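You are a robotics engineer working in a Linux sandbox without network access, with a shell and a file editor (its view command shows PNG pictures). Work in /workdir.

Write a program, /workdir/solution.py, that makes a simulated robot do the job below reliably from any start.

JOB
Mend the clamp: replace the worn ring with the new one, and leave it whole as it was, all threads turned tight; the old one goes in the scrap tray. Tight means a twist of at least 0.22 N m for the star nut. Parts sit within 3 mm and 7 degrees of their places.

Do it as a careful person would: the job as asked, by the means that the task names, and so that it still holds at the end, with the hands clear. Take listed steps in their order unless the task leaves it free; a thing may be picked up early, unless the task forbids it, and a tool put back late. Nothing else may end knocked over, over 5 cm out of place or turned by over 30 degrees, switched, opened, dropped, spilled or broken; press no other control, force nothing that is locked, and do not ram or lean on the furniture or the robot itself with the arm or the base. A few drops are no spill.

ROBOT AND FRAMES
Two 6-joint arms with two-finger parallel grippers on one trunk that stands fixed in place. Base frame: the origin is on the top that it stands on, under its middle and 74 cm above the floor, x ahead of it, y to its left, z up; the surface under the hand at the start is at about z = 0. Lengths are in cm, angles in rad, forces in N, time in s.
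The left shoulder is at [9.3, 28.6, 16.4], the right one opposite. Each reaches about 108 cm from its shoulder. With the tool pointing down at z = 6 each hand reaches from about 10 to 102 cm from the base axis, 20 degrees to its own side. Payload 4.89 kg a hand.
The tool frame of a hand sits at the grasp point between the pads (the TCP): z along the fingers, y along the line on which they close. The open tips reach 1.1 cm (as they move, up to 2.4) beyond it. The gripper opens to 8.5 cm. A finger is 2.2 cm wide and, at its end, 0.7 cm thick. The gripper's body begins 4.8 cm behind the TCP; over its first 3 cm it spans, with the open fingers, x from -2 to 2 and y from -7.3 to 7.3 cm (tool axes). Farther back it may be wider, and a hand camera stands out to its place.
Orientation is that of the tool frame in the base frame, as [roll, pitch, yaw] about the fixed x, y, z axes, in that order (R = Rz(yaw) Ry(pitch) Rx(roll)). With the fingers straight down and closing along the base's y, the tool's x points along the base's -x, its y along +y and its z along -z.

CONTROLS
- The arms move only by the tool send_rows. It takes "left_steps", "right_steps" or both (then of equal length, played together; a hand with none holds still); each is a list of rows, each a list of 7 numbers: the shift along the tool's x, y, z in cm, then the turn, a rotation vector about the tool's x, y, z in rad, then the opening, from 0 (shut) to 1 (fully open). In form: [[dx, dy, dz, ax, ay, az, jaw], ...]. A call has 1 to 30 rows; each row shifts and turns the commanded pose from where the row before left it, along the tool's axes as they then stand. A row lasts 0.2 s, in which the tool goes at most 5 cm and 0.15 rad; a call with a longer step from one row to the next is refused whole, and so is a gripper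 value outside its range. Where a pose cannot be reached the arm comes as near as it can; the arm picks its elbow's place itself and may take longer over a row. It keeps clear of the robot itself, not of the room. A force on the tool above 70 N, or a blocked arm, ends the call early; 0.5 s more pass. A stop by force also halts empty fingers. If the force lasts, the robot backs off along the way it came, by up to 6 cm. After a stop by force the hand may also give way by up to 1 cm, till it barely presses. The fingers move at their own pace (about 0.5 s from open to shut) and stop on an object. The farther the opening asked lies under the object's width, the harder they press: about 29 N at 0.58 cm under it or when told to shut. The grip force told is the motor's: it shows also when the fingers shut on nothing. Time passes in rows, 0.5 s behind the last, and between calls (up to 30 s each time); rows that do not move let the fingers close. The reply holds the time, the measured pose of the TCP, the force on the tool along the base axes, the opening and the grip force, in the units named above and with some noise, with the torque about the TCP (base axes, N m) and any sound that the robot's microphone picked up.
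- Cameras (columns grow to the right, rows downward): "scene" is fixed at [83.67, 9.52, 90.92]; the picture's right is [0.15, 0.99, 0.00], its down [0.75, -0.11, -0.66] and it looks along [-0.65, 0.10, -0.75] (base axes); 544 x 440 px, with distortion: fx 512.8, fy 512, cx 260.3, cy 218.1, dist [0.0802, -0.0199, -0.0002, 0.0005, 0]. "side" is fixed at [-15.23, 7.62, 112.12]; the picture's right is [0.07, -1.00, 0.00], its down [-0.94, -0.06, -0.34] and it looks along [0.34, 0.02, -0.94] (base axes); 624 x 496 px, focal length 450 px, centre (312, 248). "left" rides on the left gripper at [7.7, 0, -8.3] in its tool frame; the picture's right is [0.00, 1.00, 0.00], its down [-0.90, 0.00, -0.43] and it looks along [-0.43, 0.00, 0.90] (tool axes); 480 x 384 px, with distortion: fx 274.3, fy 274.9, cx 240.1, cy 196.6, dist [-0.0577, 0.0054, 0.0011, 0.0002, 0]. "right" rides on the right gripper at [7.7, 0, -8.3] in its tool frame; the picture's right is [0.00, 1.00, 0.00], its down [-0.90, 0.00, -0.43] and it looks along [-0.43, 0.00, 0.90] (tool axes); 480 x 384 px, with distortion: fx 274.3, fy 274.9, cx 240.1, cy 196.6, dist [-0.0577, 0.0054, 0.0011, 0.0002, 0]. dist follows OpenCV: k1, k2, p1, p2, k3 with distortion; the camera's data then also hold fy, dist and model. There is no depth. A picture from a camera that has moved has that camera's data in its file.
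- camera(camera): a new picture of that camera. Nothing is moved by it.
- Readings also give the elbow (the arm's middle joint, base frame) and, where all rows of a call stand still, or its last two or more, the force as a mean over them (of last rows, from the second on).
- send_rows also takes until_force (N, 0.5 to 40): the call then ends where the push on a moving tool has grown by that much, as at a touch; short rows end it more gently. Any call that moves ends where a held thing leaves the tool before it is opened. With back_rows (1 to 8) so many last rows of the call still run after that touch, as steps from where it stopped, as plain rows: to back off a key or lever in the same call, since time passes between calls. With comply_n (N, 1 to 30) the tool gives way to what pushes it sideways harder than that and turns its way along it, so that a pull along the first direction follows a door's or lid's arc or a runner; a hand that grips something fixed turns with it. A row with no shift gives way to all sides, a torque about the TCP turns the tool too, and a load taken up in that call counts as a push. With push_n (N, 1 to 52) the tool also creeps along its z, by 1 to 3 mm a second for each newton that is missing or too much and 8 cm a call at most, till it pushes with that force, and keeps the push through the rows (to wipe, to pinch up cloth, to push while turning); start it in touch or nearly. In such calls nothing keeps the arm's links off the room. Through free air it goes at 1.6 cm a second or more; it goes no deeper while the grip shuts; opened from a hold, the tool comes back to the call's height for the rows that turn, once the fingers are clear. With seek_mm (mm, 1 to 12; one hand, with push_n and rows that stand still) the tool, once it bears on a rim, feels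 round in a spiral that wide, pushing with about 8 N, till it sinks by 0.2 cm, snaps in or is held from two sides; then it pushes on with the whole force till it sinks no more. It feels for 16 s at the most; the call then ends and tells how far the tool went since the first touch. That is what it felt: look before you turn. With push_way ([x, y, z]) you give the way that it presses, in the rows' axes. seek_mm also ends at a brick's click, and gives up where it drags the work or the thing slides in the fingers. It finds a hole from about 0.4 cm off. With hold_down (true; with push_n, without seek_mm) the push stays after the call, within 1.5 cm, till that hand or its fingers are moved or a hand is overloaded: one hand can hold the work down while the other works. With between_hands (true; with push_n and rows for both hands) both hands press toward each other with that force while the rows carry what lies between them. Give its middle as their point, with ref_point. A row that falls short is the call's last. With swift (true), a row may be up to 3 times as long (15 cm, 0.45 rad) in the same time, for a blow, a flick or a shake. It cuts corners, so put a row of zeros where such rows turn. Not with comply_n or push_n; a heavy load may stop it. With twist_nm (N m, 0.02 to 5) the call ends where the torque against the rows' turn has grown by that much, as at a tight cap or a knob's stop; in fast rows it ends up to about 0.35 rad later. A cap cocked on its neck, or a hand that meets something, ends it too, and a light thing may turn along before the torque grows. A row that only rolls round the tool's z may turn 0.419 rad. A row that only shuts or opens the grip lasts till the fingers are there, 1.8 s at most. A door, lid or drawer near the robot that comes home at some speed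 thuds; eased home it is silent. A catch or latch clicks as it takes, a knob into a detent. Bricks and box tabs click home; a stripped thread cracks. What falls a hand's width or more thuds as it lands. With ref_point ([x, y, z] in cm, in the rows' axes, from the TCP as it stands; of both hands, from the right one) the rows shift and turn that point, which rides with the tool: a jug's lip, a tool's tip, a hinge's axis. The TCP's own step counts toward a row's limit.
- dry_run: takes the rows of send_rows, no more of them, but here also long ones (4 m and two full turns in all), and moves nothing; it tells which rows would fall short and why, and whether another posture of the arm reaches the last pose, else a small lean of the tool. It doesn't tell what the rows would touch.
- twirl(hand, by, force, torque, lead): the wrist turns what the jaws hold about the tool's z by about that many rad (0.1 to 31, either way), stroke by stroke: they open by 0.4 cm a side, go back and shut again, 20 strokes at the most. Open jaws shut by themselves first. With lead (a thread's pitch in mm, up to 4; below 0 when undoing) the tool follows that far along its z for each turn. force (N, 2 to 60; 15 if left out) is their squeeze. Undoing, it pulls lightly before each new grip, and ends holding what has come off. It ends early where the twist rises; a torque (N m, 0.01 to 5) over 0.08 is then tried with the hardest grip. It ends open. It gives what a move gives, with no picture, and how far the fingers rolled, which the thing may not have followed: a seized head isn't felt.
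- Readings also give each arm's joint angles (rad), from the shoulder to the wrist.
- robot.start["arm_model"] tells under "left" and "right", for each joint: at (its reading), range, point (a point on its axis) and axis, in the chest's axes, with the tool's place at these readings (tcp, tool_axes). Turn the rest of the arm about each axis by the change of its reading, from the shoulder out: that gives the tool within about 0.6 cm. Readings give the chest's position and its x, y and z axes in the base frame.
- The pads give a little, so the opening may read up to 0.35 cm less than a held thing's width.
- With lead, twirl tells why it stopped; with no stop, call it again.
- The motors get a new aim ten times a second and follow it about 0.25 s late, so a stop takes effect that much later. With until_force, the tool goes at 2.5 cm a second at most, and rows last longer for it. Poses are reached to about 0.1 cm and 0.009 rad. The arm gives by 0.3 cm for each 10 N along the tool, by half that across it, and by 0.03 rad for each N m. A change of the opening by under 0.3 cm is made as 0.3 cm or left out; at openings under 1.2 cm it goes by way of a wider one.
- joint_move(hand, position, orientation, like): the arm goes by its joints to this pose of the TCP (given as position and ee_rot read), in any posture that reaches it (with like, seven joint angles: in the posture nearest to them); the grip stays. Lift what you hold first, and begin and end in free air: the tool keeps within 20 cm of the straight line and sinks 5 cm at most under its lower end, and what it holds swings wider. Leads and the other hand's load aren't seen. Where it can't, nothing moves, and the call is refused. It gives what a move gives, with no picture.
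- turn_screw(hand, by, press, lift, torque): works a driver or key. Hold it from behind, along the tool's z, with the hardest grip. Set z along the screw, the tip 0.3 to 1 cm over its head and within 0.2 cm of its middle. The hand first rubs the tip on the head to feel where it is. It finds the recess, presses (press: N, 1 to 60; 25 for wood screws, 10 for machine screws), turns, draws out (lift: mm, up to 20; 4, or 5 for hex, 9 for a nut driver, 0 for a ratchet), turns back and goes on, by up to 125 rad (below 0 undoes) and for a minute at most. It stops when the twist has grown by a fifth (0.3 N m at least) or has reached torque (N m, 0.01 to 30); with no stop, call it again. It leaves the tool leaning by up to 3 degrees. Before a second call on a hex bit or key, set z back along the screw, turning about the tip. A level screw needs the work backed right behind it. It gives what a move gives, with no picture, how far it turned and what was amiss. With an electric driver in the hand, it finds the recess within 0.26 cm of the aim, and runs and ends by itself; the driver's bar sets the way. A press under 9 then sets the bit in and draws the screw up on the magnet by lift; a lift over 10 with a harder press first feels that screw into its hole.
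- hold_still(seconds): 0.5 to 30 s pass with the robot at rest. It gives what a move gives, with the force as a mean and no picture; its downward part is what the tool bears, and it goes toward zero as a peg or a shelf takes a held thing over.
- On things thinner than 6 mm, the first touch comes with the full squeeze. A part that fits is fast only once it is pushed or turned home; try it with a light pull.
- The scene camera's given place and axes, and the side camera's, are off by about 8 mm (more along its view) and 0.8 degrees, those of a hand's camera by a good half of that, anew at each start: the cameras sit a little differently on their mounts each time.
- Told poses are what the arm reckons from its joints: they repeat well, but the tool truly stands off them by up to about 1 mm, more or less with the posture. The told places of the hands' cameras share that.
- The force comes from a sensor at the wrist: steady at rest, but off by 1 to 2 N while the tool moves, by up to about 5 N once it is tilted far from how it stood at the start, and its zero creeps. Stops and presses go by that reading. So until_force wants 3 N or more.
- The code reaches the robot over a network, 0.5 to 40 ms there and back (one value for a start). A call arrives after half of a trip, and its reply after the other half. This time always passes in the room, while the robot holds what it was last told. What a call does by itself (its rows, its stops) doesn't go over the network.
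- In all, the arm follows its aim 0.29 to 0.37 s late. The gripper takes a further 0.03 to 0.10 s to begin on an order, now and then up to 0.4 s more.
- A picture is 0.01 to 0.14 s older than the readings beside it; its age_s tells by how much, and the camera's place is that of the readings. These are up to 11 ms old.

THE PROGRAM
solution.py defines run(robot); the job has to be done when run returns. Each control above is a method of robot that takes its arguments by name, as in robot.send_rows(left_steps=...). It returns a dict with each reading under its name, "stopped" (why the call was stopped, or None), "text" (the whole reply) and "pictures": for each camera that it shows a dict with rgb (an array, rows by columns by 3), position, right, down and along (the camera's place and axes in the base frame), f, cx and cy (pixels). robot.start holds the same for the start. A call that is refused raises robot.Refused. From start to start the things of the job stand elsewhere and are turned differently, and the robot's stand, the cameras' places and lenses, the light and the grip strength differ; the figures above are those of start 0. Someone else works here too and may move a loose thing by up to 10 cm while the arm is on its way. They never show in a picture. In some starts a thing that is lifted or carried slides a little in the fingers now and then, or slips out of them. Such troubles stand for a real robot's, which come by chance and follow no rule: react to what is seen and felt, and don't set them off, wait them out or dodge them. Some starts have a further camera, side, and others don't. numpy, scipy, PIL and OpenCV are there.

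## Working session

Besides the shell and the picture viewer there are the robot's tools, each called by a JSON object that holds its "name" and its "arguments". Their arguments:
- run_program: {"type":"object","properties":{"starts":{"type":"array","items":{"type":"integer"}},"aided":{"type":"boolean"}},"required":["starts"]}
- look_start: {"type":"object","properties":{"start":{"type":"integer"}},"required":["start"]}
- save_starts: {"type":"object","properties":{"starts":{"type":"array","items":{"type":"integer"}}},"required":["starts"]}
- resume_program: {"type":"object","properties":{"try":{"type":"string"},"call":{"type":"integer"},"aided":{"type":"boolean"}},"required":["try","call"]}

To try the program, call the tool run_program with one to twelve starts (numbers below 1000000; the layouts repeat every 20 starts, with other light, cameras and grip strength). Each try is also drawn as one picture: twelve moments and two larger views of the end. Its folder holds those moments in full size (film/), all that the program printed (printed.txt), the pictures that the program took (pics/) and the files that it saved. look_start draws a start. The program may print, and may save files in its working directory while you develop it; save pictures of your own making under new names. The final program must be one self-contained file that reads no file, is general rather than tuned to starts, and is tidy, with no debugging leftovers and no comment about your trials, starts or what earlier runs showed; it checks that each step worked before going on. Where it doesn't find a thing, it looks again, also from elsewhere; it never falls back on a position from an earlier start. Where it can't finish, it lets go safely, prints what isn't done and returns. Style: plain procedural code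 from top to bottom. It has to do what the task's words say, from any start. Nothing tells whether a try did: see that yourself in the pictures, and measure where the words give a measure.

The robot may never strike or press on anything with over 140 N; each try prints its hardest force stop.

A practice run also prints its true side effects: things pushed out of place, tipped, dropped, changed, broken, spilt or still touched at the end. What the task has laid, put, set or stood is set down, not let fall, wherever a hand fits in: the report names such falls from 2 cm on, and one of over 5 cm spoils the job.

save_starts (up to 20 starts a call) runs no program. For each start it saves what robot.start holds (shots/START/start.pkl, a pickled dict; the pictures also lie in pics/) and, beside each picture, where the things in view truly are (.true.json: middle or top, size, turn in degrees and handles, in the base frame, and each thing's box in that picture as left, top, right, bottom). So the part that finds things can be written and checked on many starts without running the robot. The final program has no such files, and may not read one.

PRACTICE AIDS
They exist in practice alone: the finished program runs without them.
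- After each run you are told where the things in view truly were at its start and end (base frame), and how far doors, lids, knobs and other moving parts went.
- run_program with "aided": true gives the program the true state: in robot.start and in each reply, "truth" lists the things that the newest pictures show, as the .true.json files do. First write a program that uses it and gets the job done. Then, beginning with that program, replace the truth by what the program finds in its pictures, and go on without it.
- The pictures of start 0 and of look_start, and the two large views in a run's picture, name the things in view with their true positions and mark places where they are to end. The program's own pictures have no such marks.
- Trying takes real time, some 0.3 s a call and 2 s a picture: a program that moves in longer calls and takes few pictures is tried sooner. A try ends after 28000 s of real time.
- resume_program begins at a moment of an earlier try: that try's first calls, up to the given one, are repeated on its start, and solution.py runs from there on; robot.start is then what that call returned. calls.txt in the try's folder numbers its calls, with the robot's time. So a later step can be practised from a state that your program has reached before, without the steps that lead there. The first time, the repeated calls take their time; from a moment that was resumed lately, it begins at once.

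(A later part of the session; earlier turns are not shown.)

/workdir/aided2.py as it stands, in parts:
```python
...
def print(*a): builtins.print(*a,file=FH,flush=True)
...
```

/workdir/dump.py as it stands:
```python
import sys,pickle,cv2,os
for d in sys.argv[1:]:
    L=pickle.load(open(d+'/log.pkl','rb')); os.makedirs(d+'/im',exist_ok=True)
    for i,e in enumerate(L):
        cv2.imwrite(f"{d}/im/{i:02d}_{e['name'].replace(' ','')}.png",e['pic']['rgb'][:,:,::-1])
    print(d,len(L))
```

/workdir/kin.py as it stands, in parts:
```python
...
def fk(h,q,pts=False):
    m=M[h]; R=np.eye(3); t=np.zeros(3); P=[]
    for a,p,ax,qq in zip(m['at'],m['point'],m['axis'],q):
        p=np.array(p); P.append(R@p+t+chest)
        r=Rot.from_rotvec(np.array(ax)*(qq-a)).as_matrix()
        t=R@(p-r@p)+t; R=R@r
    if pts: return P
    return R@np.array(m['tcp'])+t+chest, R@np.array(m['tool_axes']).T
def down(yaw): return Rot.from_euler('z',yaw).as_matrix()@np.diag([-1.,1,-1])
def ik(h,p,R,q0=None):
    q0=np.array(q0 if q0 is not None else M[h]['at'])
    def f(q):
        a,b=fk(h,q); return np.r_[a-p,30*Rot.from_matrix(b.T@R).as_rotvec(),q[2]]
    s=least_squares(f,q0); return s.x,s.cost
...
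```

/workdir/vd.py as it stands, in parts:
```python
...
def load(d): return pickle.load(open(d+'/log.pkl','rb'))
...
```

{"name": "run_program", "arguments": {"starts": [0,1,2,3,4,6,7,8], "aided": true}}

```text
start 0: the program ran to its end; ended at 507 s after 254 calls; force stops 0; side effects: none; picture: runs/023_start0/film.png
truly, at the start (base frame, cm): new ring middle [3.7, 14.0, 0.7], turned -11.0 degrees; clamp arm middle [22.5, 4.4, 11.9], turned -90.0 degrees; chip guard middle [22.5, 8.0, 8.0], turned -90.0 degrees; star nut middle [22.5, 8.0, 13.4], turned -90.0 degrees; swing scrap top [21.5, -16.0, 0.4], turned -90.0 degrees; leaflet middle [47.1, 13.9, 13.3], turned -85.0 degrees; leaflet middle [85.1, 7.0, 13.3], turned 90.0 degrees
truly, at the end (base frame, cm): new ring middle [25.5, 19.2, 0.7], turned 17.0 degrees; clamp arm middle [11.2, 12.9, 1.5], turned -77.0 degrees; chip guard middle [34.5, -11.9, 1.0], turned 136.0 degrees; star nut middle [-4.4, 24.1, 1.9], turned -155.0 degrees; worn ring middle [22.5, 8.0, 7.7], turned -90.0 degrees; swing scrap top [21.5, -16.0, 0.4], turned -90.0 degrees; leaflet middle [47.2, 13.9, 13.3], turned -85.0 degrees; scrap tray middle [21.5, -16.0, 1.5], turned -90.0 degrees
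chip guard 0 h 15 t 1 moved 0.1 [34.5, -13.9, 1.0] -101.0 0
chip guard 1 h 14 t 6 moved 2.1 [34.5, -11.9, 1.0] 136.0 180
star nut 0 h 11 t 0 moved 0.5 [26.0, 21.0, 1.2] 91.0 0
star nut 1 h 11 t 23 moved 31.0 [-4.4, 24.1, 1.9] -155.0 90
star nut the hand met something
clamp arm 0 h 13 t -11 moved 0.3 [10.5, 11.7, 1.5] -90.0 0
clamp arm the clamp arm slipped out of the fingers
new ring 0 h 13 t 10 moved 0.8 [25.5, 19.2, 0.7] 17.0 180

start 1: the program ran to its end; ended at 471 s after 220 calls; force stops 0; side effects: none; picture: runs/023_start1/film.png
truly, at the start (base frame, cm): new ring middle [16.9, -0.5, 0.7], turned 6.0 degrees; clamp arm middle [27.5, -5.6, 11.9], turned -90.0 degrees; chip guard middle [27.5, -2.0, 8.0], turned -90.0 degrees; star nut middle [27.5, -2.0, 13.4], turned -90.0 degrees; swing scrap top [26.5, -26.0, 0.4], turned -90.0 degrees; leaflet middle [52.0, -1.5, 13.3], turned -86.0 degrees; scrap tray middle [26.5, -26.0, 1.5], turned -90.0 degrees
truly, at the end (base frame, cm): new ring middle [27.4, 9.2, 0.7], turned 41.0 degrees; clamp arm middle [14.6, -11.9, 1.5], turned -89.0 degrees; chip guard middle [17.5, 9.8, 1.0], turned 87.0 degrees; star nut middle [27.5, 19.6, 1.2], turned -90.0 degrees; worn ring middle [27.5, -2.0, 7.7], turned -90.0 degrees; swing scrap top [26.5, -26.0, 0.4], turned -90.0 degrees; leaflet middle [52.0, -1.5, 13.3], turned -86.0 degrees; scrap tray middle [26.5, -26.0, 1.5], turned -90.0 degrees
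chip guard 0 h 12 t -5 moved 1.2 [17.5, 9.8, 1.0] 87.0 180
star nut 0 h 11 t 6 moved 8.6 [27.5, 19.6, 1.2] -90.0 180
clamp arm the clamp arm slipped out of the fingers
new ring 0 h 14 t 1 moved 0.1 [27.5, 9.9, 0.7] -78.0 0
new ring 1 h 9 t -11 moved 0.8 [27.4, 9.2, 0.7] 41.0 180

start 2: the program ran to its end; ended at 611 s after 342 calls; force stops 0; side effects: none; picture: runs/023_start2/film.png
truly, at the start (base frame, cm): new ring middle [34.4, 29.4, 0.7], turned 90.0 degrees; clamp arm middle [27.5, -0.6, 11.9], turned -90.0 degrees; chip guard middle [27.5, 3.0, 8.0], turned -90.0 degrees; star nut middle [27.5, 3.0, 13.4], turned -90.0 degrees; swing scrap top [26.5, -21.0, 0.4], turned -90.0 degrees; leaflet middle [56.1, 16.0, 13.3], turned -97.0 degrees; scrap tray middle [26.5, -21.0, 1.5], turned -90.0 degrees
truly, at the end (base frame, cm): new ring middle [34.5, 17.5, 0.7], turned -88.0 degrees; clamp arm middle [12.5, -1.7, 1.5], turned -103.0 degrees; chip guard middle [16.5, 16.6, 1.0], turned 92.0 degrees; star nut middle [26.5, 11.5, 1.8], turned -119.0 degrees; worn ring middle [27.5, 3.0, 7.7], turned -90.0 degrees; swing scrap top [26.5, -21.0, 0.4], turned -90.0 degrees; leaflet middle [56.1, 16.0, 13.3], turned -97.0 degrees; scrap tray middle [26.5, -21.0, 1.5], turned -90.0 degrees
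chip guard 0 h 13 t 2 moved 0.8 [16.5, 14.7, 1.0] -91.0 0
chip guard 1 h 12 t -8 moved 2.7 [16.5, 16.6, 1.0] 92.0 180
star nut 0 h 16 t -8 moved 4.6 [26.5, 11.5, 1.8] -119.0 160
clamp arm 0 h 9 t -13 moved 1.9 [15.0, 2.1, 1.5] -85.0 0
clamp arm 1 h 9 t -13 moved 1.8 [14.6, 2.1, 1.5] -90.0 0
clamp arm 2 h 11 t -28 moved 2.4 [13.8, 1.6, 1.5] -92.0 0
clamp arm 3 h 14 t -24 moved 1.4 [14.6, 2.5, 1.5] -90.0 0
clamp arm 4 h 10 t 2 moved 2.4 [16.3, 2.3, 1.5] -36.0 0
clamp arm 5 h 14 t -36 moved 6.0 [12.5, -1.7, 1.5] -103.0 0
new ring 0 h 15 t 2 moved 0.4 [34.4, 15.3, 0.7] 90.0 0
new ring 1 h 11 t 4 moved 1.0 [34.6, 15.9, 0.7] 90.0 0
new ring 2 h 13 t -24 moved 2.6 [34.5, 17.5, 0.7] -88.0 180

start 3: the program ran to its end; ended at 595 s after 326 calls; force stops 0; side effects: none; picture: runs/023_start3/film.png
truly, at the start (base frame, cm): new ring middle [13.7, 5.3, 0.7], turned 59.0 degrees; clamp arm middle [27.5, 9.4, 11.9], turned -90.0 degrees; chip guard middle [27.5, 13.0, 8.0], turned -90.0 degrees; star nut middle [27.5, 13.0, 13.4], turned -90.0 degrees; swing scrap top [26.5, -11.0, 0.4], turned -90.0 degrees; leaflet middle [60.7, 14.9, 13.3], turned -101.0 degrees
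truly, at the end (base frame, cm): new ring middle [29.3, 22.2, 0.7], turned -88.0 degrees; clamp arm middle [39.1, 7.3, 1.3], turned -129.0 degrees; chip guard middle [14.8, 14.5, 1.0], turned 98.0 degrees; star nut middle [43.2, 14.1, 1.2], turned -174.0 degrees; worn ring middle [27.5, 13.0, 7.7], turned -90.0 degrees; swing scrap top [26.5, -11.0, 0.4], turned -90.0 degrees; leaflet middle [60.8, 14.9, 13.3], turned -101.0 degrees; scrap tray middle [26.5, -11.0, 1.5], turned -90.0 degrees
chip guard 0 h 14 t 5 moved 0.6 [14.8, 14.5, 1.0] 98.0 180
star nut 0 h 13 t 6 moved 3.0 [43.5, 13.5, 1.2] 94.0 0
star nut 1 h 16 t -16 moved 2.9 [43.2, 14.1, 1.2] -174.0 180
clamp arm 0 h 13 t 6 moved 1.9 [38.5, 1.0, 1.5] -90.0 0
clamp arm 1 h 13 t -8 moved 3.0 [38.6, -0.1, 1.5] -90.0 0
clamp arm 2 h 10 t -29 moved 3.2 [38.6, -0.3, 1.5] -91.0 0
clamp arm 3 h 12 t 31 moved 4.4 [39.1, 7.3, 1.3] -129.0 90
new ring 0 h 11 t 2 moved 0.2 [29.5, 24.7, 0.7] 73.0 0
new ring 1 h 12 t -20 moved 2.8 [29.3, 22.2, 0.7] -88.0 180

start 4: the program ran to its end; ended at 555 s after 297 calls; force stops 0; side effects: none; picture: runs/023_start4/film.png
truly, at the start (base frame, cm): new ring middle [21.9, 21.1, 0.7], turned 135.0 degrees; clamp arm middle [27.5, -0.6, 11.9], turned -90.0 degrees; chip guard middle [27.5, 3.0, 8.0], turned -90.0 degrees; star nut middle [27.5, 3.0, 13.4], turned -90.0 degrees; swing scrap top [26.5, -21.0, 0.4], turned -90.0 degrees; leaflet middle [54.0, 1.7, 13.3], turned -75.0 degrees
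truly, at the end (base frame, cm): new ring middle [20.8, 14.2, 1.8], turned 168.0 degrees; clamp arm middle [14.2, 0.4, 1.3], turned -78.0 degrees; chip guard middle [29.7, 15.3, 1.0], turned 89.0 degrees; star nut middle [9.3, 0.5, 1.2], turned 24.0 degrees; worn ring middle [27.5, 3.0, 7.7], turned -90.0 degrees; swing scrap top [26.5, -21.0, 0.4], turned -90.0 degrees; leaflet middle [54.0, 1.7, 13.3], turned -75.0 degrees; scrap tray middle [26.5, -21.0, 1.5], turned -90.0 degrees
chip guard 0 h 13 t -13 moved 0.7 [29.7, 15.3, 1.0] 89.0 180
star nut 0 h 9 t -6 moved 4.5 [11.3, 0.9, 1.2] 23.0 180
clamp arm 0 h 15 t -1 moved 2.7 [15.6, -9.7, 1.5] -92.0 0
clamp arm 1 h 7 t -7 moved 4.3 [17.5, -10.8, 1.5] -79.0 0
clamp arm 2 h 11 t 30 moved 4.0 [15.7, -3.0, 1.5] -91.0 0
clamp arm 3 h 12 t 37 moved 7.5 [14.2, 0.4, 1.3] -78.0 90
new ring 0 h 12 t -2 moved 0.1 [20.5, 14.9, 0.7] 134.0 0
new ring 1 h 15 t -15 moved 0.9 [20.8, 14.2, 1.8] 168.0 90

start 6: the program ran to its end; ended at 609 s after 352 calls; force stops 0; side effects: none; picture: runs/023_start6/film.png
truly, at the start (base frame, cm): new ring middle [20.1, 32.8, 0.7], turned -136.0 degrees; clamp arm middle [27.5, 9.4, 11.9], turned -90.0 degrees; chip guard middle [27.5, 13.0, 8.0], turned -90.0 degrees; star nut middle [27.5, 13.0, 13.4], turned -90.0 degrees; swing scrap top [26.5, -11.0, 0.4], turned -90.0 degrees; leaflet middle [48.8, 24.4, 13.3], turned -89.0 degrees
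truly, at the end (base frame, cm): new ring middle [14.4, 3.0, 0.7], turned -132.0 degrees; clamp arm middle [14.0, 17.0, 1.5], turned -98.0 degrees; chip guard middle [30.1, 29.6, 1.0], turned 77.0 degrees; star nut middle [-2.7, 17.5, 1.2], turned 64.0 degrees; worn ring middle [27.5, 13.0, 7.7], turned -90.0 degrees; swing scrap top [26.5, -11.0, 0.4], turned -90.0 degrees; scrap tray middle [26.5, -11.0, 1.5], turned -90.0 degrees; leaflet middle [48.8, 24.4, 13.3], turned -89.0 degrees
chip guard 0 h 9 t -4 moved 3.7 [30.1, 29.6, 1.0] 77.0 180
star nut 0 h 14 t -11 moved 17.8 [-2.7, 17.5, 1.2] 64.0 180
clamp arm 0 h 16 t -3 moved 3.0 [14.0, 10.0, 1.5] -84.0 0
clamp arm 1 h 8 t -20 moved 1.7 [14.4, 11.3, 1.5] -114.0 0
clamp arm 2 h 11 t 26 moved 4.1 [14.0, 17.0, 1.5] -98.0 0
clamp arm the clamp arm is out of reach
new ring 0 h 16 t -12 moved 3.2 [14.4, 2.8, 0.7] 167.0 0
new ring 1 h 8 t -16 moved 2.9 [14.6, 3.1, 0.7] 155.0 0
new ring 2 h 10 t 20 moved 3.7 [14.7, 9.7, 0.7] 162.0 0
new ring 3 h 12 t 36 moved 3.3 [14.7, 9.3, 0.7] 170.0 0
new ring 4 h 11 t -23 moved 3.0 [14.4, 3.0, 0.7] -132.0 180

start 7: the program ran to its end; ended at 674 s after 396 calls; force stops 0; side effects: swing arm was dropped, not set down; picture: runs/023_start7/film.png
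truly, at the start (base frame, cm): new ring middle [34.9, 9.1, 0.7], turned -111.0 degrees; clamp arm middle [27.5, -5.6, 11.9], turned -90.0 degrees; chip guard middle [27.5, -2.0, 8.0], turned -90.0 degrees; star nut middle [27.5, -2.0, 13.4], turned -90.0 degrees; swing scrap top [26.5, -26.0, 0.4], turned -90.0 degrees; leaflet middle [51.1, 3.1, 13.3], turned -84.0 degrees; scrap tray middle [26.5, -26.0, 1.5], turned -90.0 degrees
truly, at the end (base frame, cm): new ring middle [32.0, 6.8, 1.8], turned 180.0 degrees; clamp arm middle [14.5, -2.5, 1.5], turned -90.0 degrees; chip guard middle [14.4, 15.1, 1.0], turned 102.0 degrees; star nut middle [23.2, 11.4, 1.5], turned 137.0 degrees; worn ring middle [27.5, -2.0, 7.7], turned -90.0 degrees; swing scrap top [26.5, -26.0, 0.4], turned -90.0 degrees; leaflet middle [51.1, 3.1, 13.3], turned -84.0 degrees; scrap tray middle [26.5, -26.0, 1.5], turned -90.0 degrees
chip guard 0 h 10 t -10 moved 2.3 [14.6, 2.7, 1.0] -91.0 0
chip guard 1 h 12 t -20 moved 4.8 [14.5, 0.2, 1.0] -90.0 0
chip guard 2 h 9 t -17 moved 2.5 [14.7, 2.5, 1.0] -87.0 0
chip guard 3 h 10 t 32 moved 10.1 [14.4, 15.1, 1.0] 102.0 180
star nut 0 h 15 t 14 moved 1.4 [27.4, 12.0, 1.2] 93.0 0
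star nut 1 h 13 t 5 moved 3.3 [23.2, 11.4, 1.5] 137.0 46
clamp arm 0 h 8 t 8 moved 1.8 [14.5, -5.8, 1.5] -90.0 0
clamp arm 1 h 14 t 2 moved 2.8 [14.6, -6.8, 1.5] -90.0 0
clamp arm 2 h 15 t 30 moved 6.9 [14.4, 2.9, 1.5] -91.0 0
clamp arm 3 h 15 t 1 moved 2.5 [14.5, -6.5, 1.5] -90.0 0
clamp arm 4 h 15 t 15 moved 1.6 [14.3, -2.5, 1.5] -94.0 0
clamp arm 5 h 14 t 18 moved 1.5 [14.5, -2.5, 1.5] -90.0 0
new ring 0 h 9 t 3 moved 6.8 [33.1, 16.6, 0.7] 166.0 0
new ring 1 h 9 t -11 moved 2.6 [32.0, 7.4, 0.7] 85.0 0
new ring 2 h 11 t -31 moved 3.2 [32.0, 6.8, 1.8] 180.0 90

start 8: the program ran to its end; ended at 774 s after 480 calls; force stops 0; side effects: none; picture: runs/023_start8/film.png
truly, at the start (base frame, cm): new ring middle [7.8, 10.3, 0.7], turned 15.0 degrees; clamp arm middle [22.5, 4.4, 11.9], turned -90.0 degrees; chip guard middle [22.5, 8.0, 8.0], turned -90.0 degrees; star nut middle [22.5, 8.0, 13.4], turned -90.0 degrees; swing scrap top [21.5, -16.0, 0.4], turned -90.0 degrees; leaflet middle [52.2, 18.7, 13.3], turned -85.0 degrees
truly, at the end (base frame, cm): new ring middle [9.9, 14.9, 0.7], turned -114.0 degrees; clamp arm middle [33.4, -6.3, 2.6], turned -79.0 degrees; chip guard middle [33.6, -0.5, 1.0], turned 104.0 degrees; star nut middle [27.6, 19.8, 1.5], turned 87.0 degrees; worn ring middle [22.5, 8.0, 7.7], turned -90.0 degrees; swing scrap top [21.5, -16.0, 0.4], turned -90.0 degrees; scrap tray middle [21.5, -16.0, 1.5], turned -90.0 degrees; leaflet middle [52.2, 18.7, 13.3], turned -85.0 degrees
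chip guard 0 h 14 t 9 moved 0.1 [34.5, -11.1, 1.0] -90.0 0
chip guard 1 h 7 t -15 moved 3.9 [34.5, -14.9, 1.0] -90.0 0
chip guard 2 h 8 t -16 moved 4.2 [34.5, -15.2, 1.0] -89.0 0
chip guard 3 h 16 t 1 moved 0.3 [34.6, -10.7, 1.0] -89.0 0
chip guard 4 h 14 t 34 moved 9.6 [33.1, -1.5, 2.3] 97.0 141
star nut 0 h 10 t -11 moved 1.6 [27.6, 19.8, 1.5] 87.0 46
clamp arm 0 h 13 t 10 moved 1.3 [33.5, -11.3, 1.5] -90.0 0
clamp arm 1 h 7 t 1 moved 3.2 [33.5, -13.2, 1.5] -91.0 0
clamp arm 2 h 7 t -0 moved 3.6 [33.5, -13.6, 1.5] -90.0 0
clamp arm 3 h 12 t 28 moved 3.7 [33.4, -6.3, 2.6] -79.0 14
new ring 0 h 11 t 13 moved 4.0 [9.7, 16.0, 0.7] 55.0 0
new ring 1 h 13 t -8 moved 2.4 [9.7, 9.6, 0.7] 50.0 0
new ring 2 h 8 t 12 moved 2.1 [9.6, 14.1, 0.7] 95.0 0
new ring 3 h 9 t 38 moved 15.5 [11.2, 27.4, 0.7] 103.0 0
new ring 4 h 15 t -42 moved 4.4 [9.2, 7.6, 0.7] 48.0 0
new ring 5 h 10 t 19 moved 2.9 [9.9, 14.9, 0.7] -114.0 180
```

```bash
cd /workdir && python3 dump.py runs/023_* && grep -h TRUTH runs/023_start0/log.txt | head -3 && cat > odd.py <<'E'
import pickle,glob,re,cv2,numpy as np
cases=[]
for d in sorted(glob.glob('runs/023_*')):
    L=pickle.load(open(d+'/log.pkl','rb')); last=None
    for l in open(d+'/log.txt'):
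        if l.startswith('  PIC'): last=int(l.split()[1])
        if l.startswith('TRUTH'):
            t=eval(l[6:]); cases.append((d,last,t)); print(d,last,t['name'],t['centre'],t['yaw'],t['tilt'],len(L))
pickle.dump(cases,open('odd.pkl','wb'))
E
python3 odd.py
```

```text
runs/023_start0 61
runs/023_start1 55
runs/023_start2 84
runs/023_start3 83
runs/023_start4 76
runs/023_start6 80
runs/023_start7 96
runs/023_start8 115
TRUTH {'name': 'chip guard', 'centre': [34.5, -11.9, 1.0], 'size': [5.2, 5.2, 1.9], 'yaw': 136.0, 'tilt': 180, 'foot_top_z': [0.0, 1.9]}
TRUTH {'name': 'star nut', 'centre': [-4.4, 24.1, 1.9], 'size': [3.7, 3.7, 2.4], 'yaw': -155.0, 'tilt': 90, 'foot_top_z': [-0.5, 4.3]}
TRUTH {'name': 'new ring', 'centre': [25.5, 19.2, 0.7], 'size': [3.6, 3.6, 1.4], 'yaw': 17.0, 'tilt': 180, 'foot_top_z': [0.0, 1.4]}
runs/023_start0 19 chip guard [34.5, -11.9, 1.0] 136.0 180 61
runs/023_start0 38 star nut [-4.4, 24.1, 1.9] -155.0 90 61
runs/023_start0 52 new ring [25.5, 19.2, 0.7] 17.0 180 61
runs/023_start1 15 chip guard [17.5, 9.8, 1.0] 87.0 180 55
runs/023_start1 27 star nut [27.5, 19.6, 1.2] -90.0 180 55
runs/023_start1 46 new ring [27.4, 9.2, 0.7] 41.0 180 55
runs/023_start2 19 chip guard [16.5, 16.6, 1.0] 92.0 180 84
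runs/023_start2 31 star nut [26.5, 11.5, 1.8] -119.0 160 84
runs/023_start2 75 new ring [34.5, 17.5, 0.7] -88.0 180 84
runs/023_start3 15 chip guard [14.8, 14.5, 1.0] 98.0 180 83
runs/023_start3 31 star nut [43.2, 14.1, 1.2] -174.0 180 83
runs/023_start3 58 clamp arm [39.1, 7.3, 1.3] -129.0 90 83
runs/023_start3 74 new ring [29.3, 22.2, 0.7] -88.0 180 83
runs/023_start4 15 chip guard [29.7, 15.3, 1.0] 89.0 180 76
runs/023_start4 27 star nut [11.3, 0.9, 1.2] 23.0 180 76
runs/023_start4 51 clamp arm [14.2, 0.4, 1.3] -78.0 90 76
runs/023_start4 67 new ring [20.8, 14.2, 1.8] 168.0 90 76
runs/023_start6 15 chip guard [30.1, 29.6, 1.0] 77.0 180 80
runs/023_start6 27 star nut [-2.7, 17.5, 1.2] 64.0 180 80
runs/023_start6 71 new ring [14.4, 3.0, 0.7] -132.0 180 80
runs/023_start7 27 chip guard [14.4, 15.1, 1.0] 102.0 180 96
runs/023_start7 43 star nut [23.2, 11.4, 1.5] 137.0 46 96
runs/023_start7 87 new ring [32.0, 6.8, 1.8] 180.0 90 96
runs/023_start8 31 chip guard [33.1, -1.5, 2.3] 97.0 141 115
runs/023_start8 43 star nut [27.6, 19.8, 1.5] 87.0 46 115
runs/023_start8 70 clamp arm [33.4, -6.3, 2.6] -79.0 14 115
runs/023_start8 106 new ring [9.9, 14.9, 0.7] -114.0 180 115
```

```bash
cd /workdir && cat > oddm.py <<'E'
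import pickle,cv2,numpy as np
cases=pickle.load(open('odd.pkl','rb')); rows=[]
sel=[c for c in cases if c[2]['name']=='star nut' and c[0][-1] in '12378']+[c for c in cases if c[2]['name']=='new ring' and c[0][-1] in '147']+[c for c in cases if c[2]['name']=='clamp arm' and c[0][-1] in '34']
tiles=[]
for d,i,t in sel:
    L=pickle.load(open(d+'/log.pkl','rb')); r=[]
    for k in (4,5,8):
        if i+k<len(L):
            im=L[i+k]['pic']['rgb'][:,:,::-1]; cy=165 if k<8 else 215
            im=cv2.resize(im[cy-60:cy+60,180:300],(240,240),interpolation=cv2.INTER_CUBIC)
        else: im=np.zeros((240,240,3),np.uint8)
        im=im.copy(); cv2.putText(im,f"{d[-1]} {t['name']} {t['tilt']}",(4,14),0,0.45,(0,0,255),1); r.append(im)
    tiles.append(np.hstack(r))
cv2.imwrite('v/m.png',np.vstack([np.hstack(tiles[i:i+2]) for i in range(0,10,2)]))
E
python3 oddm.py
```

```text
(no output)
```

View /workdir/v/m.png

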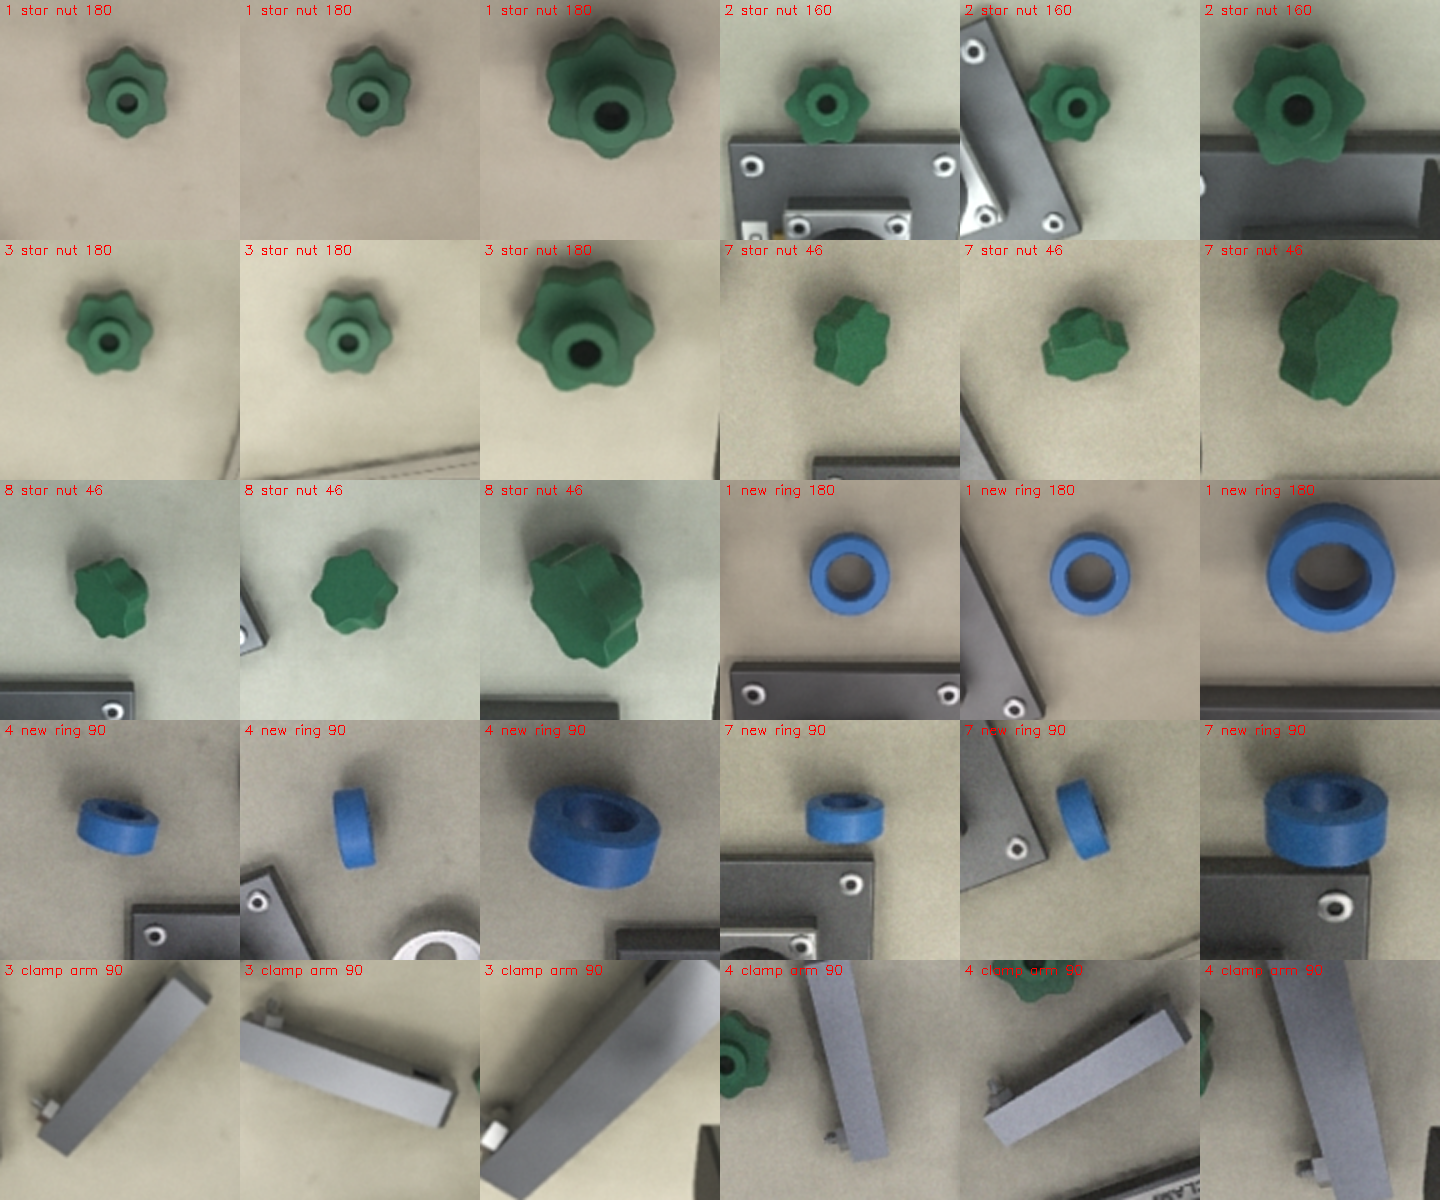

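```bash
cd /workdir && cat kin.py; python3 - <<'E'
import pickle,numpy as np
np.set_printoptions(precision=2,suppress=True,linewidth=200)
s=pickle.load(open('shots/0/start.pkl','rb'))
for k,v in s['arm_model']['left'].items(): print(k,np.array(v))
E
grep -h "left the tool\|thud" runs/023_start[01]/log.txt | cut -c1-220 | head -20; cat tv.py | head -50
```

```text
import pickle,numpy as np
from scipy.spatial.transform import Rotation as Rot
from scipy.optimize import least_squares
np.set_printoptions(precision=2,suppress=True,linewidth=200)
st=pickle.load(open('shots/0/start.pkl','rb')); M=st['arm_model']; chest=np.array(st['chest position'])
def fk(h,q,pts=False):
    m=M[h]; R=np.eye(3); t=np.zeros(3); P=[]
    for a,p,ax,qq in zip(m['at'],m['point'],m['axis'],q):
        p=np.array(p); P.append(R@p+t+chest)
        r=Rot.from_rotvec(np.array(ax)*(qq-a)).as_matrix()
        t=R@(p-r@p)+t; R=R@r
    if pts: return P
    return R@np.array(m['tcp'])+t+chest, R@np.array(m['tool_axes']).T
def down(yaw): return Rot.from_euler('z',yaw).as_matrix()@np.diag([-1.,1,-1])
def ik(h,p,R,q0=None):
    q0=np.array(q0 if q0 is not None else M[h]['at'])
    def f(q):
        a,b=fk(h,q); return np.r_[a-p,30*Rot.from_matrix(b.T@R).as_rotvec(),q[2]]
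    s=least_squares(f,q0); return s.x,s.cost
if __name__=='__main__':
    for h,p in [('left',[22.5,26,4.83]),('left',[22.5,26,1.5]),('left',[22.5,8,14]),('left',[22.5,13,8]),('left',[3.7,14,2.4]),('left',[1.3,10,2.4]),('left',[13.3,22.4,2.4]),('left',[13.2,20.2,2.4]),('left',[16.5,-21,3]),('right',[16.5,-21,3]),('right',[26.5,-26,3]),('right',[13.3,22.4,2.4]),('right',[20.1,32.8,2.4])]:
        q,c=ik(h,np.array(p),down(0)); print(h,p,q,round(c,3),[tuple(np.round(x).astype(int).tolist()) for x in fk(h,q,True)[1:]])
at [-0.24 -0.03  0.    1.55  1.52  1.57 -0.24]
range [[-2.97  2.97]
 [-1.66  1.95]
 [ 0.    0.  ]
 [ 0.03  2.86]
 [-1.15  4.76]
 [-2.97  2.97]
 [-3.05  3.05]]
point [[ 6.   42.    0.  ]
 [ 9.3  28.6   0.  ]
 [ 9.3  28.6   0.  ]
 [ 4.84 40.99 42.48]
 [42.86 50.34 44.52]
 [45.89 38.01 44.52]
 [55.59 40.4  34.51]]
axis [[ 0.    0.   -1.  ]
 [-0.24  0.97  0.  ]
 [ 0.    0.    0.  ]
 [-0.24  0.97  0.  ]
 [ 0.24 -0.97  0.  ]
 [ 0.97  0.24 -0.  ]
 [ 0.    0.    1.  ]]
slides [False False False False False False False]
tcp [55.57 40.39 20.3 ]
tool_axes [[-1. -0.  0.]
 [-0.  1. -0.]
 [-0. -0. -1.]]
_run_code><module>>run>_run>release>set_jaws 302.7 [34.44, -13.92, 17.21] F [0.1, 0.5, 0.2] w 7.36  | heard: thud
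_run_code><module>>run>_run>release>set_jaws 323.1 [34.48, -14.0, 16.83] F [-1.2, 0.4, -0.5] w 7.32  | heard: thud
_run_code><module>>run>_run>release>set_jaws 385.6 [26.49, 20.98, 14.39] F [0.2, 0.6, -0.2] w 5.88  | heard: thud
_run_code><module>>run>_run>release>set_jaws 403.7 [26.49, 21.06, 13.76] F [-1.3, 0.2, -2.4] w 5.76  | heard: thud
_run_code><module>>run>_run>release>set_jaws 438.8 [10.51, 9.5, 15.74] F [0.7, 0.2, 1.2] w 5.04  | heard: thud / hardest press of base, trunk or arm so far: 134 N / stops so far: 1
run>_run>fetch>pick_up>rise 454.1 [10.5, 12.82, 11.18] F [-0.2, 0.6, -0.4] w 0.0 IN [0.1  0.7  9.68] tilt 0 | hardest press of base, trunk or arm so far: 134 N / stops so far: 1 / stopped in row 5 (left hand): the held t
_run_code><module>>run>_run>release>set_jaws 300.6 [16.56, 9.03, 14.51] F [1.0, 0.3, 0.5] w 7.33  | heard: thud
_run_code><module>>run>_run>release>set_jaws 348.1 [27.52, 10.98, 13.49] F [0.9, 0.7, 0.2] w 5.83  | heard: thud
run>_run>fetch>pick_up>rise 395.2 [14.57, -10.55, 10.2] F [1.2, 0.9, 0.0] w 0.0 IN [-1.35 -0.01  8.7 ] tilt 0 | stopped in row 5 (left hand): the held thing left the tool; the commanded pose is now the measured one
_run_code><module>>run>_run>release>set_jaws 420.7 [27.59, 9.99, 16.53] F [1.4, 0.7, 0.0] w 6.08  | heard: thud
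_run_code><module>>run>_run>release>set_jaws 438.3 [27.6, 9.99, 12.06] F [1.2, 1.0, 1.3] w 5.99  | heard: thud
from vd import *
import importlib.util,sys,time
exec(open('src/a_vision.py').read())
st=pickle.load(open('shots/0/start.pkl','rb'))
def mount(st):
    o,A=camera_pose(st['pictures']['left']); R=Rotation.from_euler('xyz',st['left_ee_rot']).as_matrix()
    S.mount_place=R.T@(o-st['left_position']); S.mount_axes=R.T@A
mount(st)
H=pickle.load(open('he.pkl','rb'))
def begin(d):
    L=load(d); S.eye=H[d][:6]; S.tint=None; V(L[1]); return L
P={'star nut':NUT,'clamp arm':ARM,'chip guard':GUARD,'new ring':NEW,'worn ring':WORN}
def truepose(t):
    p=P[t['name']]; y=math.radians(t['yaw']); c=np.array(t['centre'],float)
    if p is ARM: return np.r_[c+[-3.56*math.cos(y),-3.56*math.sin(y),0.3],0,0,y]
    return np.r_[c+[0,0,p.height/2],0,0,y]
def V(e): return make_view(e['pic'],np.array(e['read']['left_position']),e['read']['left_width'])
if __name__=='__main__':
    print(S.mount_place,S.mount_axes)
    R={}
    for d in H:
        L=begin(d)
        for e in L:
            k,_,n=e['name'].partition('_')
            if k in('far','near','open','put') and tr(e,n) and n!='worn ring':
                t=tr(e,n); T=truepose(t); v=V(e); p=P[n]
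                if T[2]>3: continue
                t0=time.time(); s,x=search(p,[v],T,10 if k=='far' else 3); t1=time.time()
                q,y=refine(p,[v],x,[.5,.5,0,0,0,.1]); t2=time.time(); q2,y2=refine(p,[v],x,[.5,.5,2,0,0,.1])
                per={ARM.name:360,NUT.name:60}.get(n,1e-9); da=(math.degrees(y[5]-T[5])+per/2)%per-per/2
                R.setdefault((n,k),[]).append([s,np.linalg.norm(x[:2]-T[:2]),q,*(turn(-math.atan2(v.tool[1,0],v.tool[0,0]))@(y[:3]-T[:3]))[:2],da,y2[2]-p.height,t1-t0,t2-t1])
                if np.linalg.norm(y[:2]-T[:2])>0.3: print('BAD',d,e['name'],s,x,q,T)
    for k,v in sorted(R.items()):
        v=np.array(v); print(k,len(v),'score min %.2f'%v[:,0].min(),'q min %.2f'%v[:,2].min(),'mean',v.mean(0),'sd',v[:,3:7].std(0))
```

View /workdir/runs/022_start60/film.png

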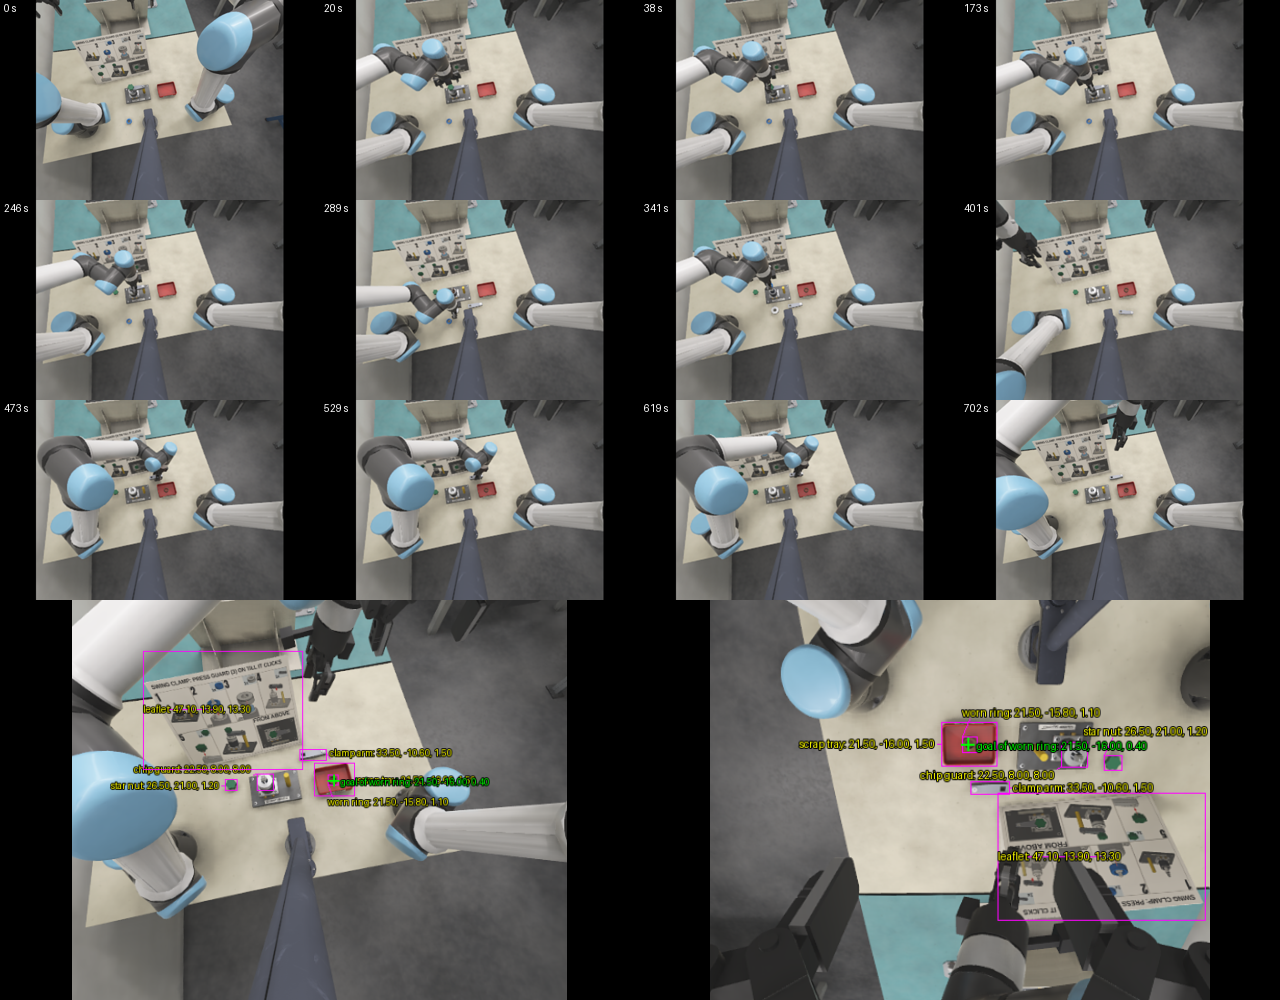

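```bash
cd /workdir && grep -n -B6 -A4 -m1 "hardest press" runs/023_start0/log.txt | cut -c1-330; grep -l "hardest press" runs/*/log.txt; grep -n "" runs/023_start0/calls.txt | sed -n 195,206p | cut -c1-300; ls runs/023_start0/film
```

```text
235-<module>>run>_run>look_round>travel 410.3 [29.99, 27.03, 35.99] F [-0.5, -0.5, -0.8] w 5.76  | 
236-  PIC 39 _run_module_as_main>_run_code><module>>run>_run>look_round>look
237-<module>>run>_run>look_round>travel 412.5 [16.01, 9.96, 36.02] F [-0.3, 1.1, -0.2] w 5.76  | 
238-  PIC 40 _run_module_as_main>_run_code><module>>run>_run>look_round>look
239-<module>>run>_run>look_round>travel 414.6 [26.08, -7.97, 36.03] F [-0.5, -0.1, -0.8] w 5.76  | 
240-  PIC 41 _run_module_as_main>_run_code><module>>run>_run>look_round>look
241:_run_code><module>>run>_run>travel 419.1 [1.63, 16.67, 21.3] F [0.1, 0.2, 0.1] w 5.76  | hardest press of base, trunk or arm so far: 134 N / stops so far: 1 / stopped in row 15 (left hand): the arm was blocked (forearm 
242-_run_code><module>>run>_run>travel 420.1 [1.63, 16.67, 21.29] F [-0.1, 0.4, -0.2] w 5.76  | hardest press of base, trunk or arm so far: 134 N / stops so far: 1
243-_run_module_as_main>_run_code><module>>run>_run>free_the_hand 421.6 [1.63, 16.67, 21.29] F [-0.2, 0.4, -0.1] w 5.76  | hardest press of base, trunk or arm so far: 134 N / stops so far: 1
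244-_run_code><module>>run>_run>free_the_hand>set_jaws 422.6 [1.63, 16.67, 21.29] F [-0.4, 0.2, -0.2] w 7.28  | hardest press of base, trunk or arm so far: 134 N / stops so far: 1
245-<module>>run>_run>free_the_hand>rise 423.4 [1.63, 16.67, 21.29] F [-0.2, 0.1, 0.1] w 7.28  | hardest press of base, trunk or arm so far: 134 N / stops so far: 1
runs/023_start0/log.txt
195:195 437.0 s dry_run
196:196 438.0 s send_rows
197:197 438.8 s send_rows
198:198 442.3 s hold_still
199:199 443.5 s send_rows
200:200 443.5 s camera
201:201 443.6 s dry_run
202:202 444.8 s send_rows
203:203 444.8 s camera
204:204 446.7 s send_rows
205:205 446.7 s camera
206:206 449.9 s send_rows
00_0s.png
01_14s.png
02_30s.png
03_110s.png
04_219s.png
05_245s.png
06_290s.png
07_323s.png
08_360s.png
09_401s.png
10_469s.png
11_507s.png
```

```bash
cd /workdir && sed -n 241p runs/023_start0/log.txt; python3 - <<'E'
from kin import *
import math
for p in ([1.63,16.67,21.3],[-4.4,24.1,18],[3,14,2.4],[-0.5,13,2.4],[-0.5,13,18],[1.3,10,2.4],[13.3,22.4,18],[16,10,36],[22.5,13,18],[17.5,13,18],[17.5,13,10]):
    q,c=ik('left',np.array(p),down(-1.57),q0=[1.0,-0.3,0,2.3,0.5,1.57,1.5]); print(p,'r %.1f'%math.hypot(p[0]-6,p[1]-42),q,round(c,3),[tuple(np.round(x).astype(int).tolist()) for x in fk('left',q,True)[1:]])
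E
grep -h "  dry" runs/02[23]_*/log.txt | cut -c1-160 | sed 's/[0-9.]\+/N/g' | sort | uniq -c | sort -rn | head -12
```

```text
_run_code><module>>run>_run>travel 419.1 [1.63, 16.67, 21.3] F [0.1, 0.2, 0.1] w 5.76  | hardest press of base, trunk or arm so far: 134 N / stops so far: 1 / stopped in row 15 (left hand): the arm was blocked (forearm 
[1.63, 16.67, 21.3] r 25.7 [ 1.19  1.47 -0.    3.93  5.4   1.57 -0.38] 0.0 [(-7, 37, 16), (-7, 37, 16), (21, 2, 21), (10, 31, 46), (-2, 26, 46), (2, 17, 36)]
[-4.4, 24.1, 18] r 20.7 [ 1.39 -0.91 -0.    2.49  1.58  1.57 -0.18] 0.0 [(-8, 40, 16), (-8, 40, 16), (-1, 75, 43), (6, 36, 42), (-6, 34, 42), (-4, 24, 32)]
[3, 14, 2.4] r 28.2 [ 1.18 -0.21  0.    2.71  2.5   1.57 -0.39] 0.0 [(-7, 37, 16), (-7, 37, 16), (2, 50, 58), (11, 28, 27), (-1, 23, 27), (3, 14, 17)]
[-0.5, 13, 2.4] r 29.7 [ 1.32 -0.15  0.    2.67  2.52  1.57 -0.25] 0.0 [(-7, 39, 16), (-7, 39, 16), (4, 48, 58), (9, 26, 27), (-3, 23, 27), (0, 13, 17)]
[-0.5, 13, 18] r 29.7 [ 1.32 -0.52 -0.    2.38  1.86  1.57 -0.25] 0.0 [(-7, 39, 16), (-7, 39, 16), (0, 62, 53), (9, 26, 42), (-3, 23, 42), (0, 13, 32)]
[1.3, 10, 2.4] r 32.3 [ 1.29 -0.07  0.    2.6   2.53  1.57 -0.28] 0.0 [(-7, 38, 16), (-7, 38, 16), (5, 45, 59), (11, 23, 27), (-1, 20, 27), (1, 10, 17)]
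[13.3, 22.4, 18] r 20.9 [ 0.52 -0.89 -0.    2.49  1.59  1.57 -1.05] 0.0 [(-1, 30, 16), (-1, 30, 16), (-23, 58, 43), (11, 38, 42), (5, 27, 42), (13, 22, 32)]
[16, 10, 36] r 33.5 [ 0.86 -0.44  0.    1.87  1.43  1.57 -0.71] 0.0 [(-4, 33, 16), (-4, 33, 16), (-6, 55, 55), (19, 26, 60), (9, 18, 60), (16, 10, 50)]
[22.5, 13, 18] r 33.4 [ 0.64  1.74 -0.    3.97  5.71  1.57 -0.93] 0.0 [(-2, 31, 16), (-2, 31, 16), (39, 16, 9), (22, 29, 42), (14, 19, 42), (23, 13, 32)]
[17.5, 13, 18] r 31.2 [ 0.75 -0.47  0.    2.35  1.89  1.57 -0.82] 0.0 [(-3, 32, 16), (-3, 32, 16), (-8, 54, 54), (19, 29, 42), (10, 20, 42), (18, 13, 32)]
[17.5, 13, 10] r 31.2 [ 0.75 -0.34  0.    2.51  2.18  1.57 -0.82] 0.0 [(-3, 32, 16), (-3, 32, 16), (-5, 51, 56), (19, 29, 34), (10, 20, 34), (18, 13, 24)]
     89   dry left hand would fall short: row N, N, N, N, N, N, N, N (row N: the arm would meet the other arm; short by N cm and N rad; no clear posture reache
     56   dry left hand would fall short: row N, N, N, N, N, N, N, N (row N: the arm would meet the other arm; short by N cm and N rad; another posture of the 
     40   dry left hand would fall short: row N (row N: the arm would meet the robot's body; short by N cm and N rad; no clear posture reaches the last pose fro
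     28   dry left hand would fall short: row N, N, N (row N: the arm would meet the robot's body; short by N cm and N rad; no clear posture reaches the last 
     10   dry left hand would fall short: row N, N, N, N, N, N, N (row N: the arm would meet the other arm; short by N cm and N rad; no clear posture reaches t
      6   dry left hand would fall short: row N, N, N, N, N, N, N, N, N (row N: the arm would meet the other arm; short by N cm and N rad; no clear posture re
      4   dry left hand would fall short: row N, N, N (row N: the arm would meet the robot's body; short by N cm and N rad; no clear posture reaches the last p
      4   dry left hand would fall short: row N, N (row N: the arm would meet the robot's body; short by N cm and N rad; no clear posture reaches the last pose 
      1   dry left hand would fall short: row N, N, N, N, N, N (row N: the arm would meet the other arm; short by N cm and N rad; no clear posture reaches the 
      1   dry left hand would fall short: row N, N, N (row N: the arm would meet the robot's body; short by N cm and N rad; no clear posture reaches the last po
      1   dry left hand would fall short: row N, N, N (row N: the arm would meet the other arm; short by N cm and N rad; another posture of the arm reaches th
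```

```bash
cd /workdir && grep -n " 41[0-9]\.\| 42[01]\." runs/023_start0/calls.txt; cat > solution.py <<'E'
import numpy as np, cv2
def run(robot):
    r = robot.start
    print(r['text'])
    for c in ('scene', 'side'):
        try: cv2.imwrite(f'x_{c}.png', robot.camera(camera=c)['pictures'][c]['rgb'][:, :, ::-1])
        except Exception as e: print(e)
E
```

```text
173:173 410.3 s send_rows
174:174 410.3 s camera
175:175 412.5 s send_rows
176:176 412.5 s camera
177:177 414.6 s send_rows
178:178 414.6 s camera
179:179 419.1 s send_rows
180:180 420.1 s hold_still
181:181 421.6 s hold_still
```

{"name": "resume_program", "arguments": {"try": "023_start0", "call": 179, "aided": true}}

```text
start 0: the program ran to its end; ended at 419 s after 2 calls; force stops 0; side effects: none; picture: runs/024_start0/film.png
truly, at the start (base frame, cm): new ring middle [3.7, 14.0, 0.7], turned -11.0 degrees; clamp arm middle [22.5, 4.4, 11.9], turned -90.0 degrees; chip guard middle [22.5, 8.0, 8.0], turned -90.0 degrees; star nut middle [22.5, 8.0, 13.4], turned -90.0 degrees; swing scrap top [21.5, -16.0, 0.4], turned -90.0 degrees; leaflet middle [47.1, 13.9, 13.3], turned -85.0 degrees; leaflet middle [85.1, 7.0, 13.3], turned 90.0 degrees
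truly, at the end (base frame, cm): new ring middle [3.7, 14.0, 0.7], turned -11.0 degrees; clamp arm middle [10.5, 8.4, 1.5], turned -89.0 degrees; chip guard middle [34.5, -11.9, 1.0], turned 136.0 degrees; star nut middle [-4.4, 24.1, 1.9], turned -155.0 degrees; worn ring middle [22.5, 8.0, 7.7], turned -90.0 degrees; swing scrap top [21.5, -16.0, 0.4], turned -90.0 degrees; scrap tray middle [21.5, -16.0, 1.5], turned -90.0 degrees
clock: 419.1
left_position: [1.65, 16.68, 21.29]
left_ee_rot: [-3.142, -0.002, 1.576]
left_force: [0.1, 0.2, 0.1]
left_torque: [-0.04, 0.04, 0.01]
left_width: 5.76
left_grip_force: 0.1
left_joint angles: [1.194, -0.689, 0.0, 2.354, 1.663, 1.571, -0.372]
left_elbow: [-4.59, 66.91, 49.19]
right_position: [12.12, -18.04, 63.06]
right_ee_rot: [3.141, 0.0, -3.141]
right_force: [-0.1, -0.2, -0.6]
right_torque: [0.03, -0.04, -0.02]
right_width: 8.52
right_grip_force: 0.0
right_joint angles: [0.749, -0.328, 0.0, 1.002, 0.675, 1.571, 0.749]
right_elbow: [-4.5, -50.79, 56.6]
left joints allow a turn about the tool's z of: [2.618, -3.316]
the left forearm leant on something, up to 158 N
chest position: [0.0, -0.01, 16.4]
chest axes: [[1.0, 0.0, 0.0], [0.0, 1.0, 0.0], [0.0, 0.0, 1.0]]
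hardest press of base, trunk or arm so far: 134 N
stops so far: 1
stopped in row 15 (left hand): the arm was blocked (forearm on something outside); the commanded pose is now the measured one
```

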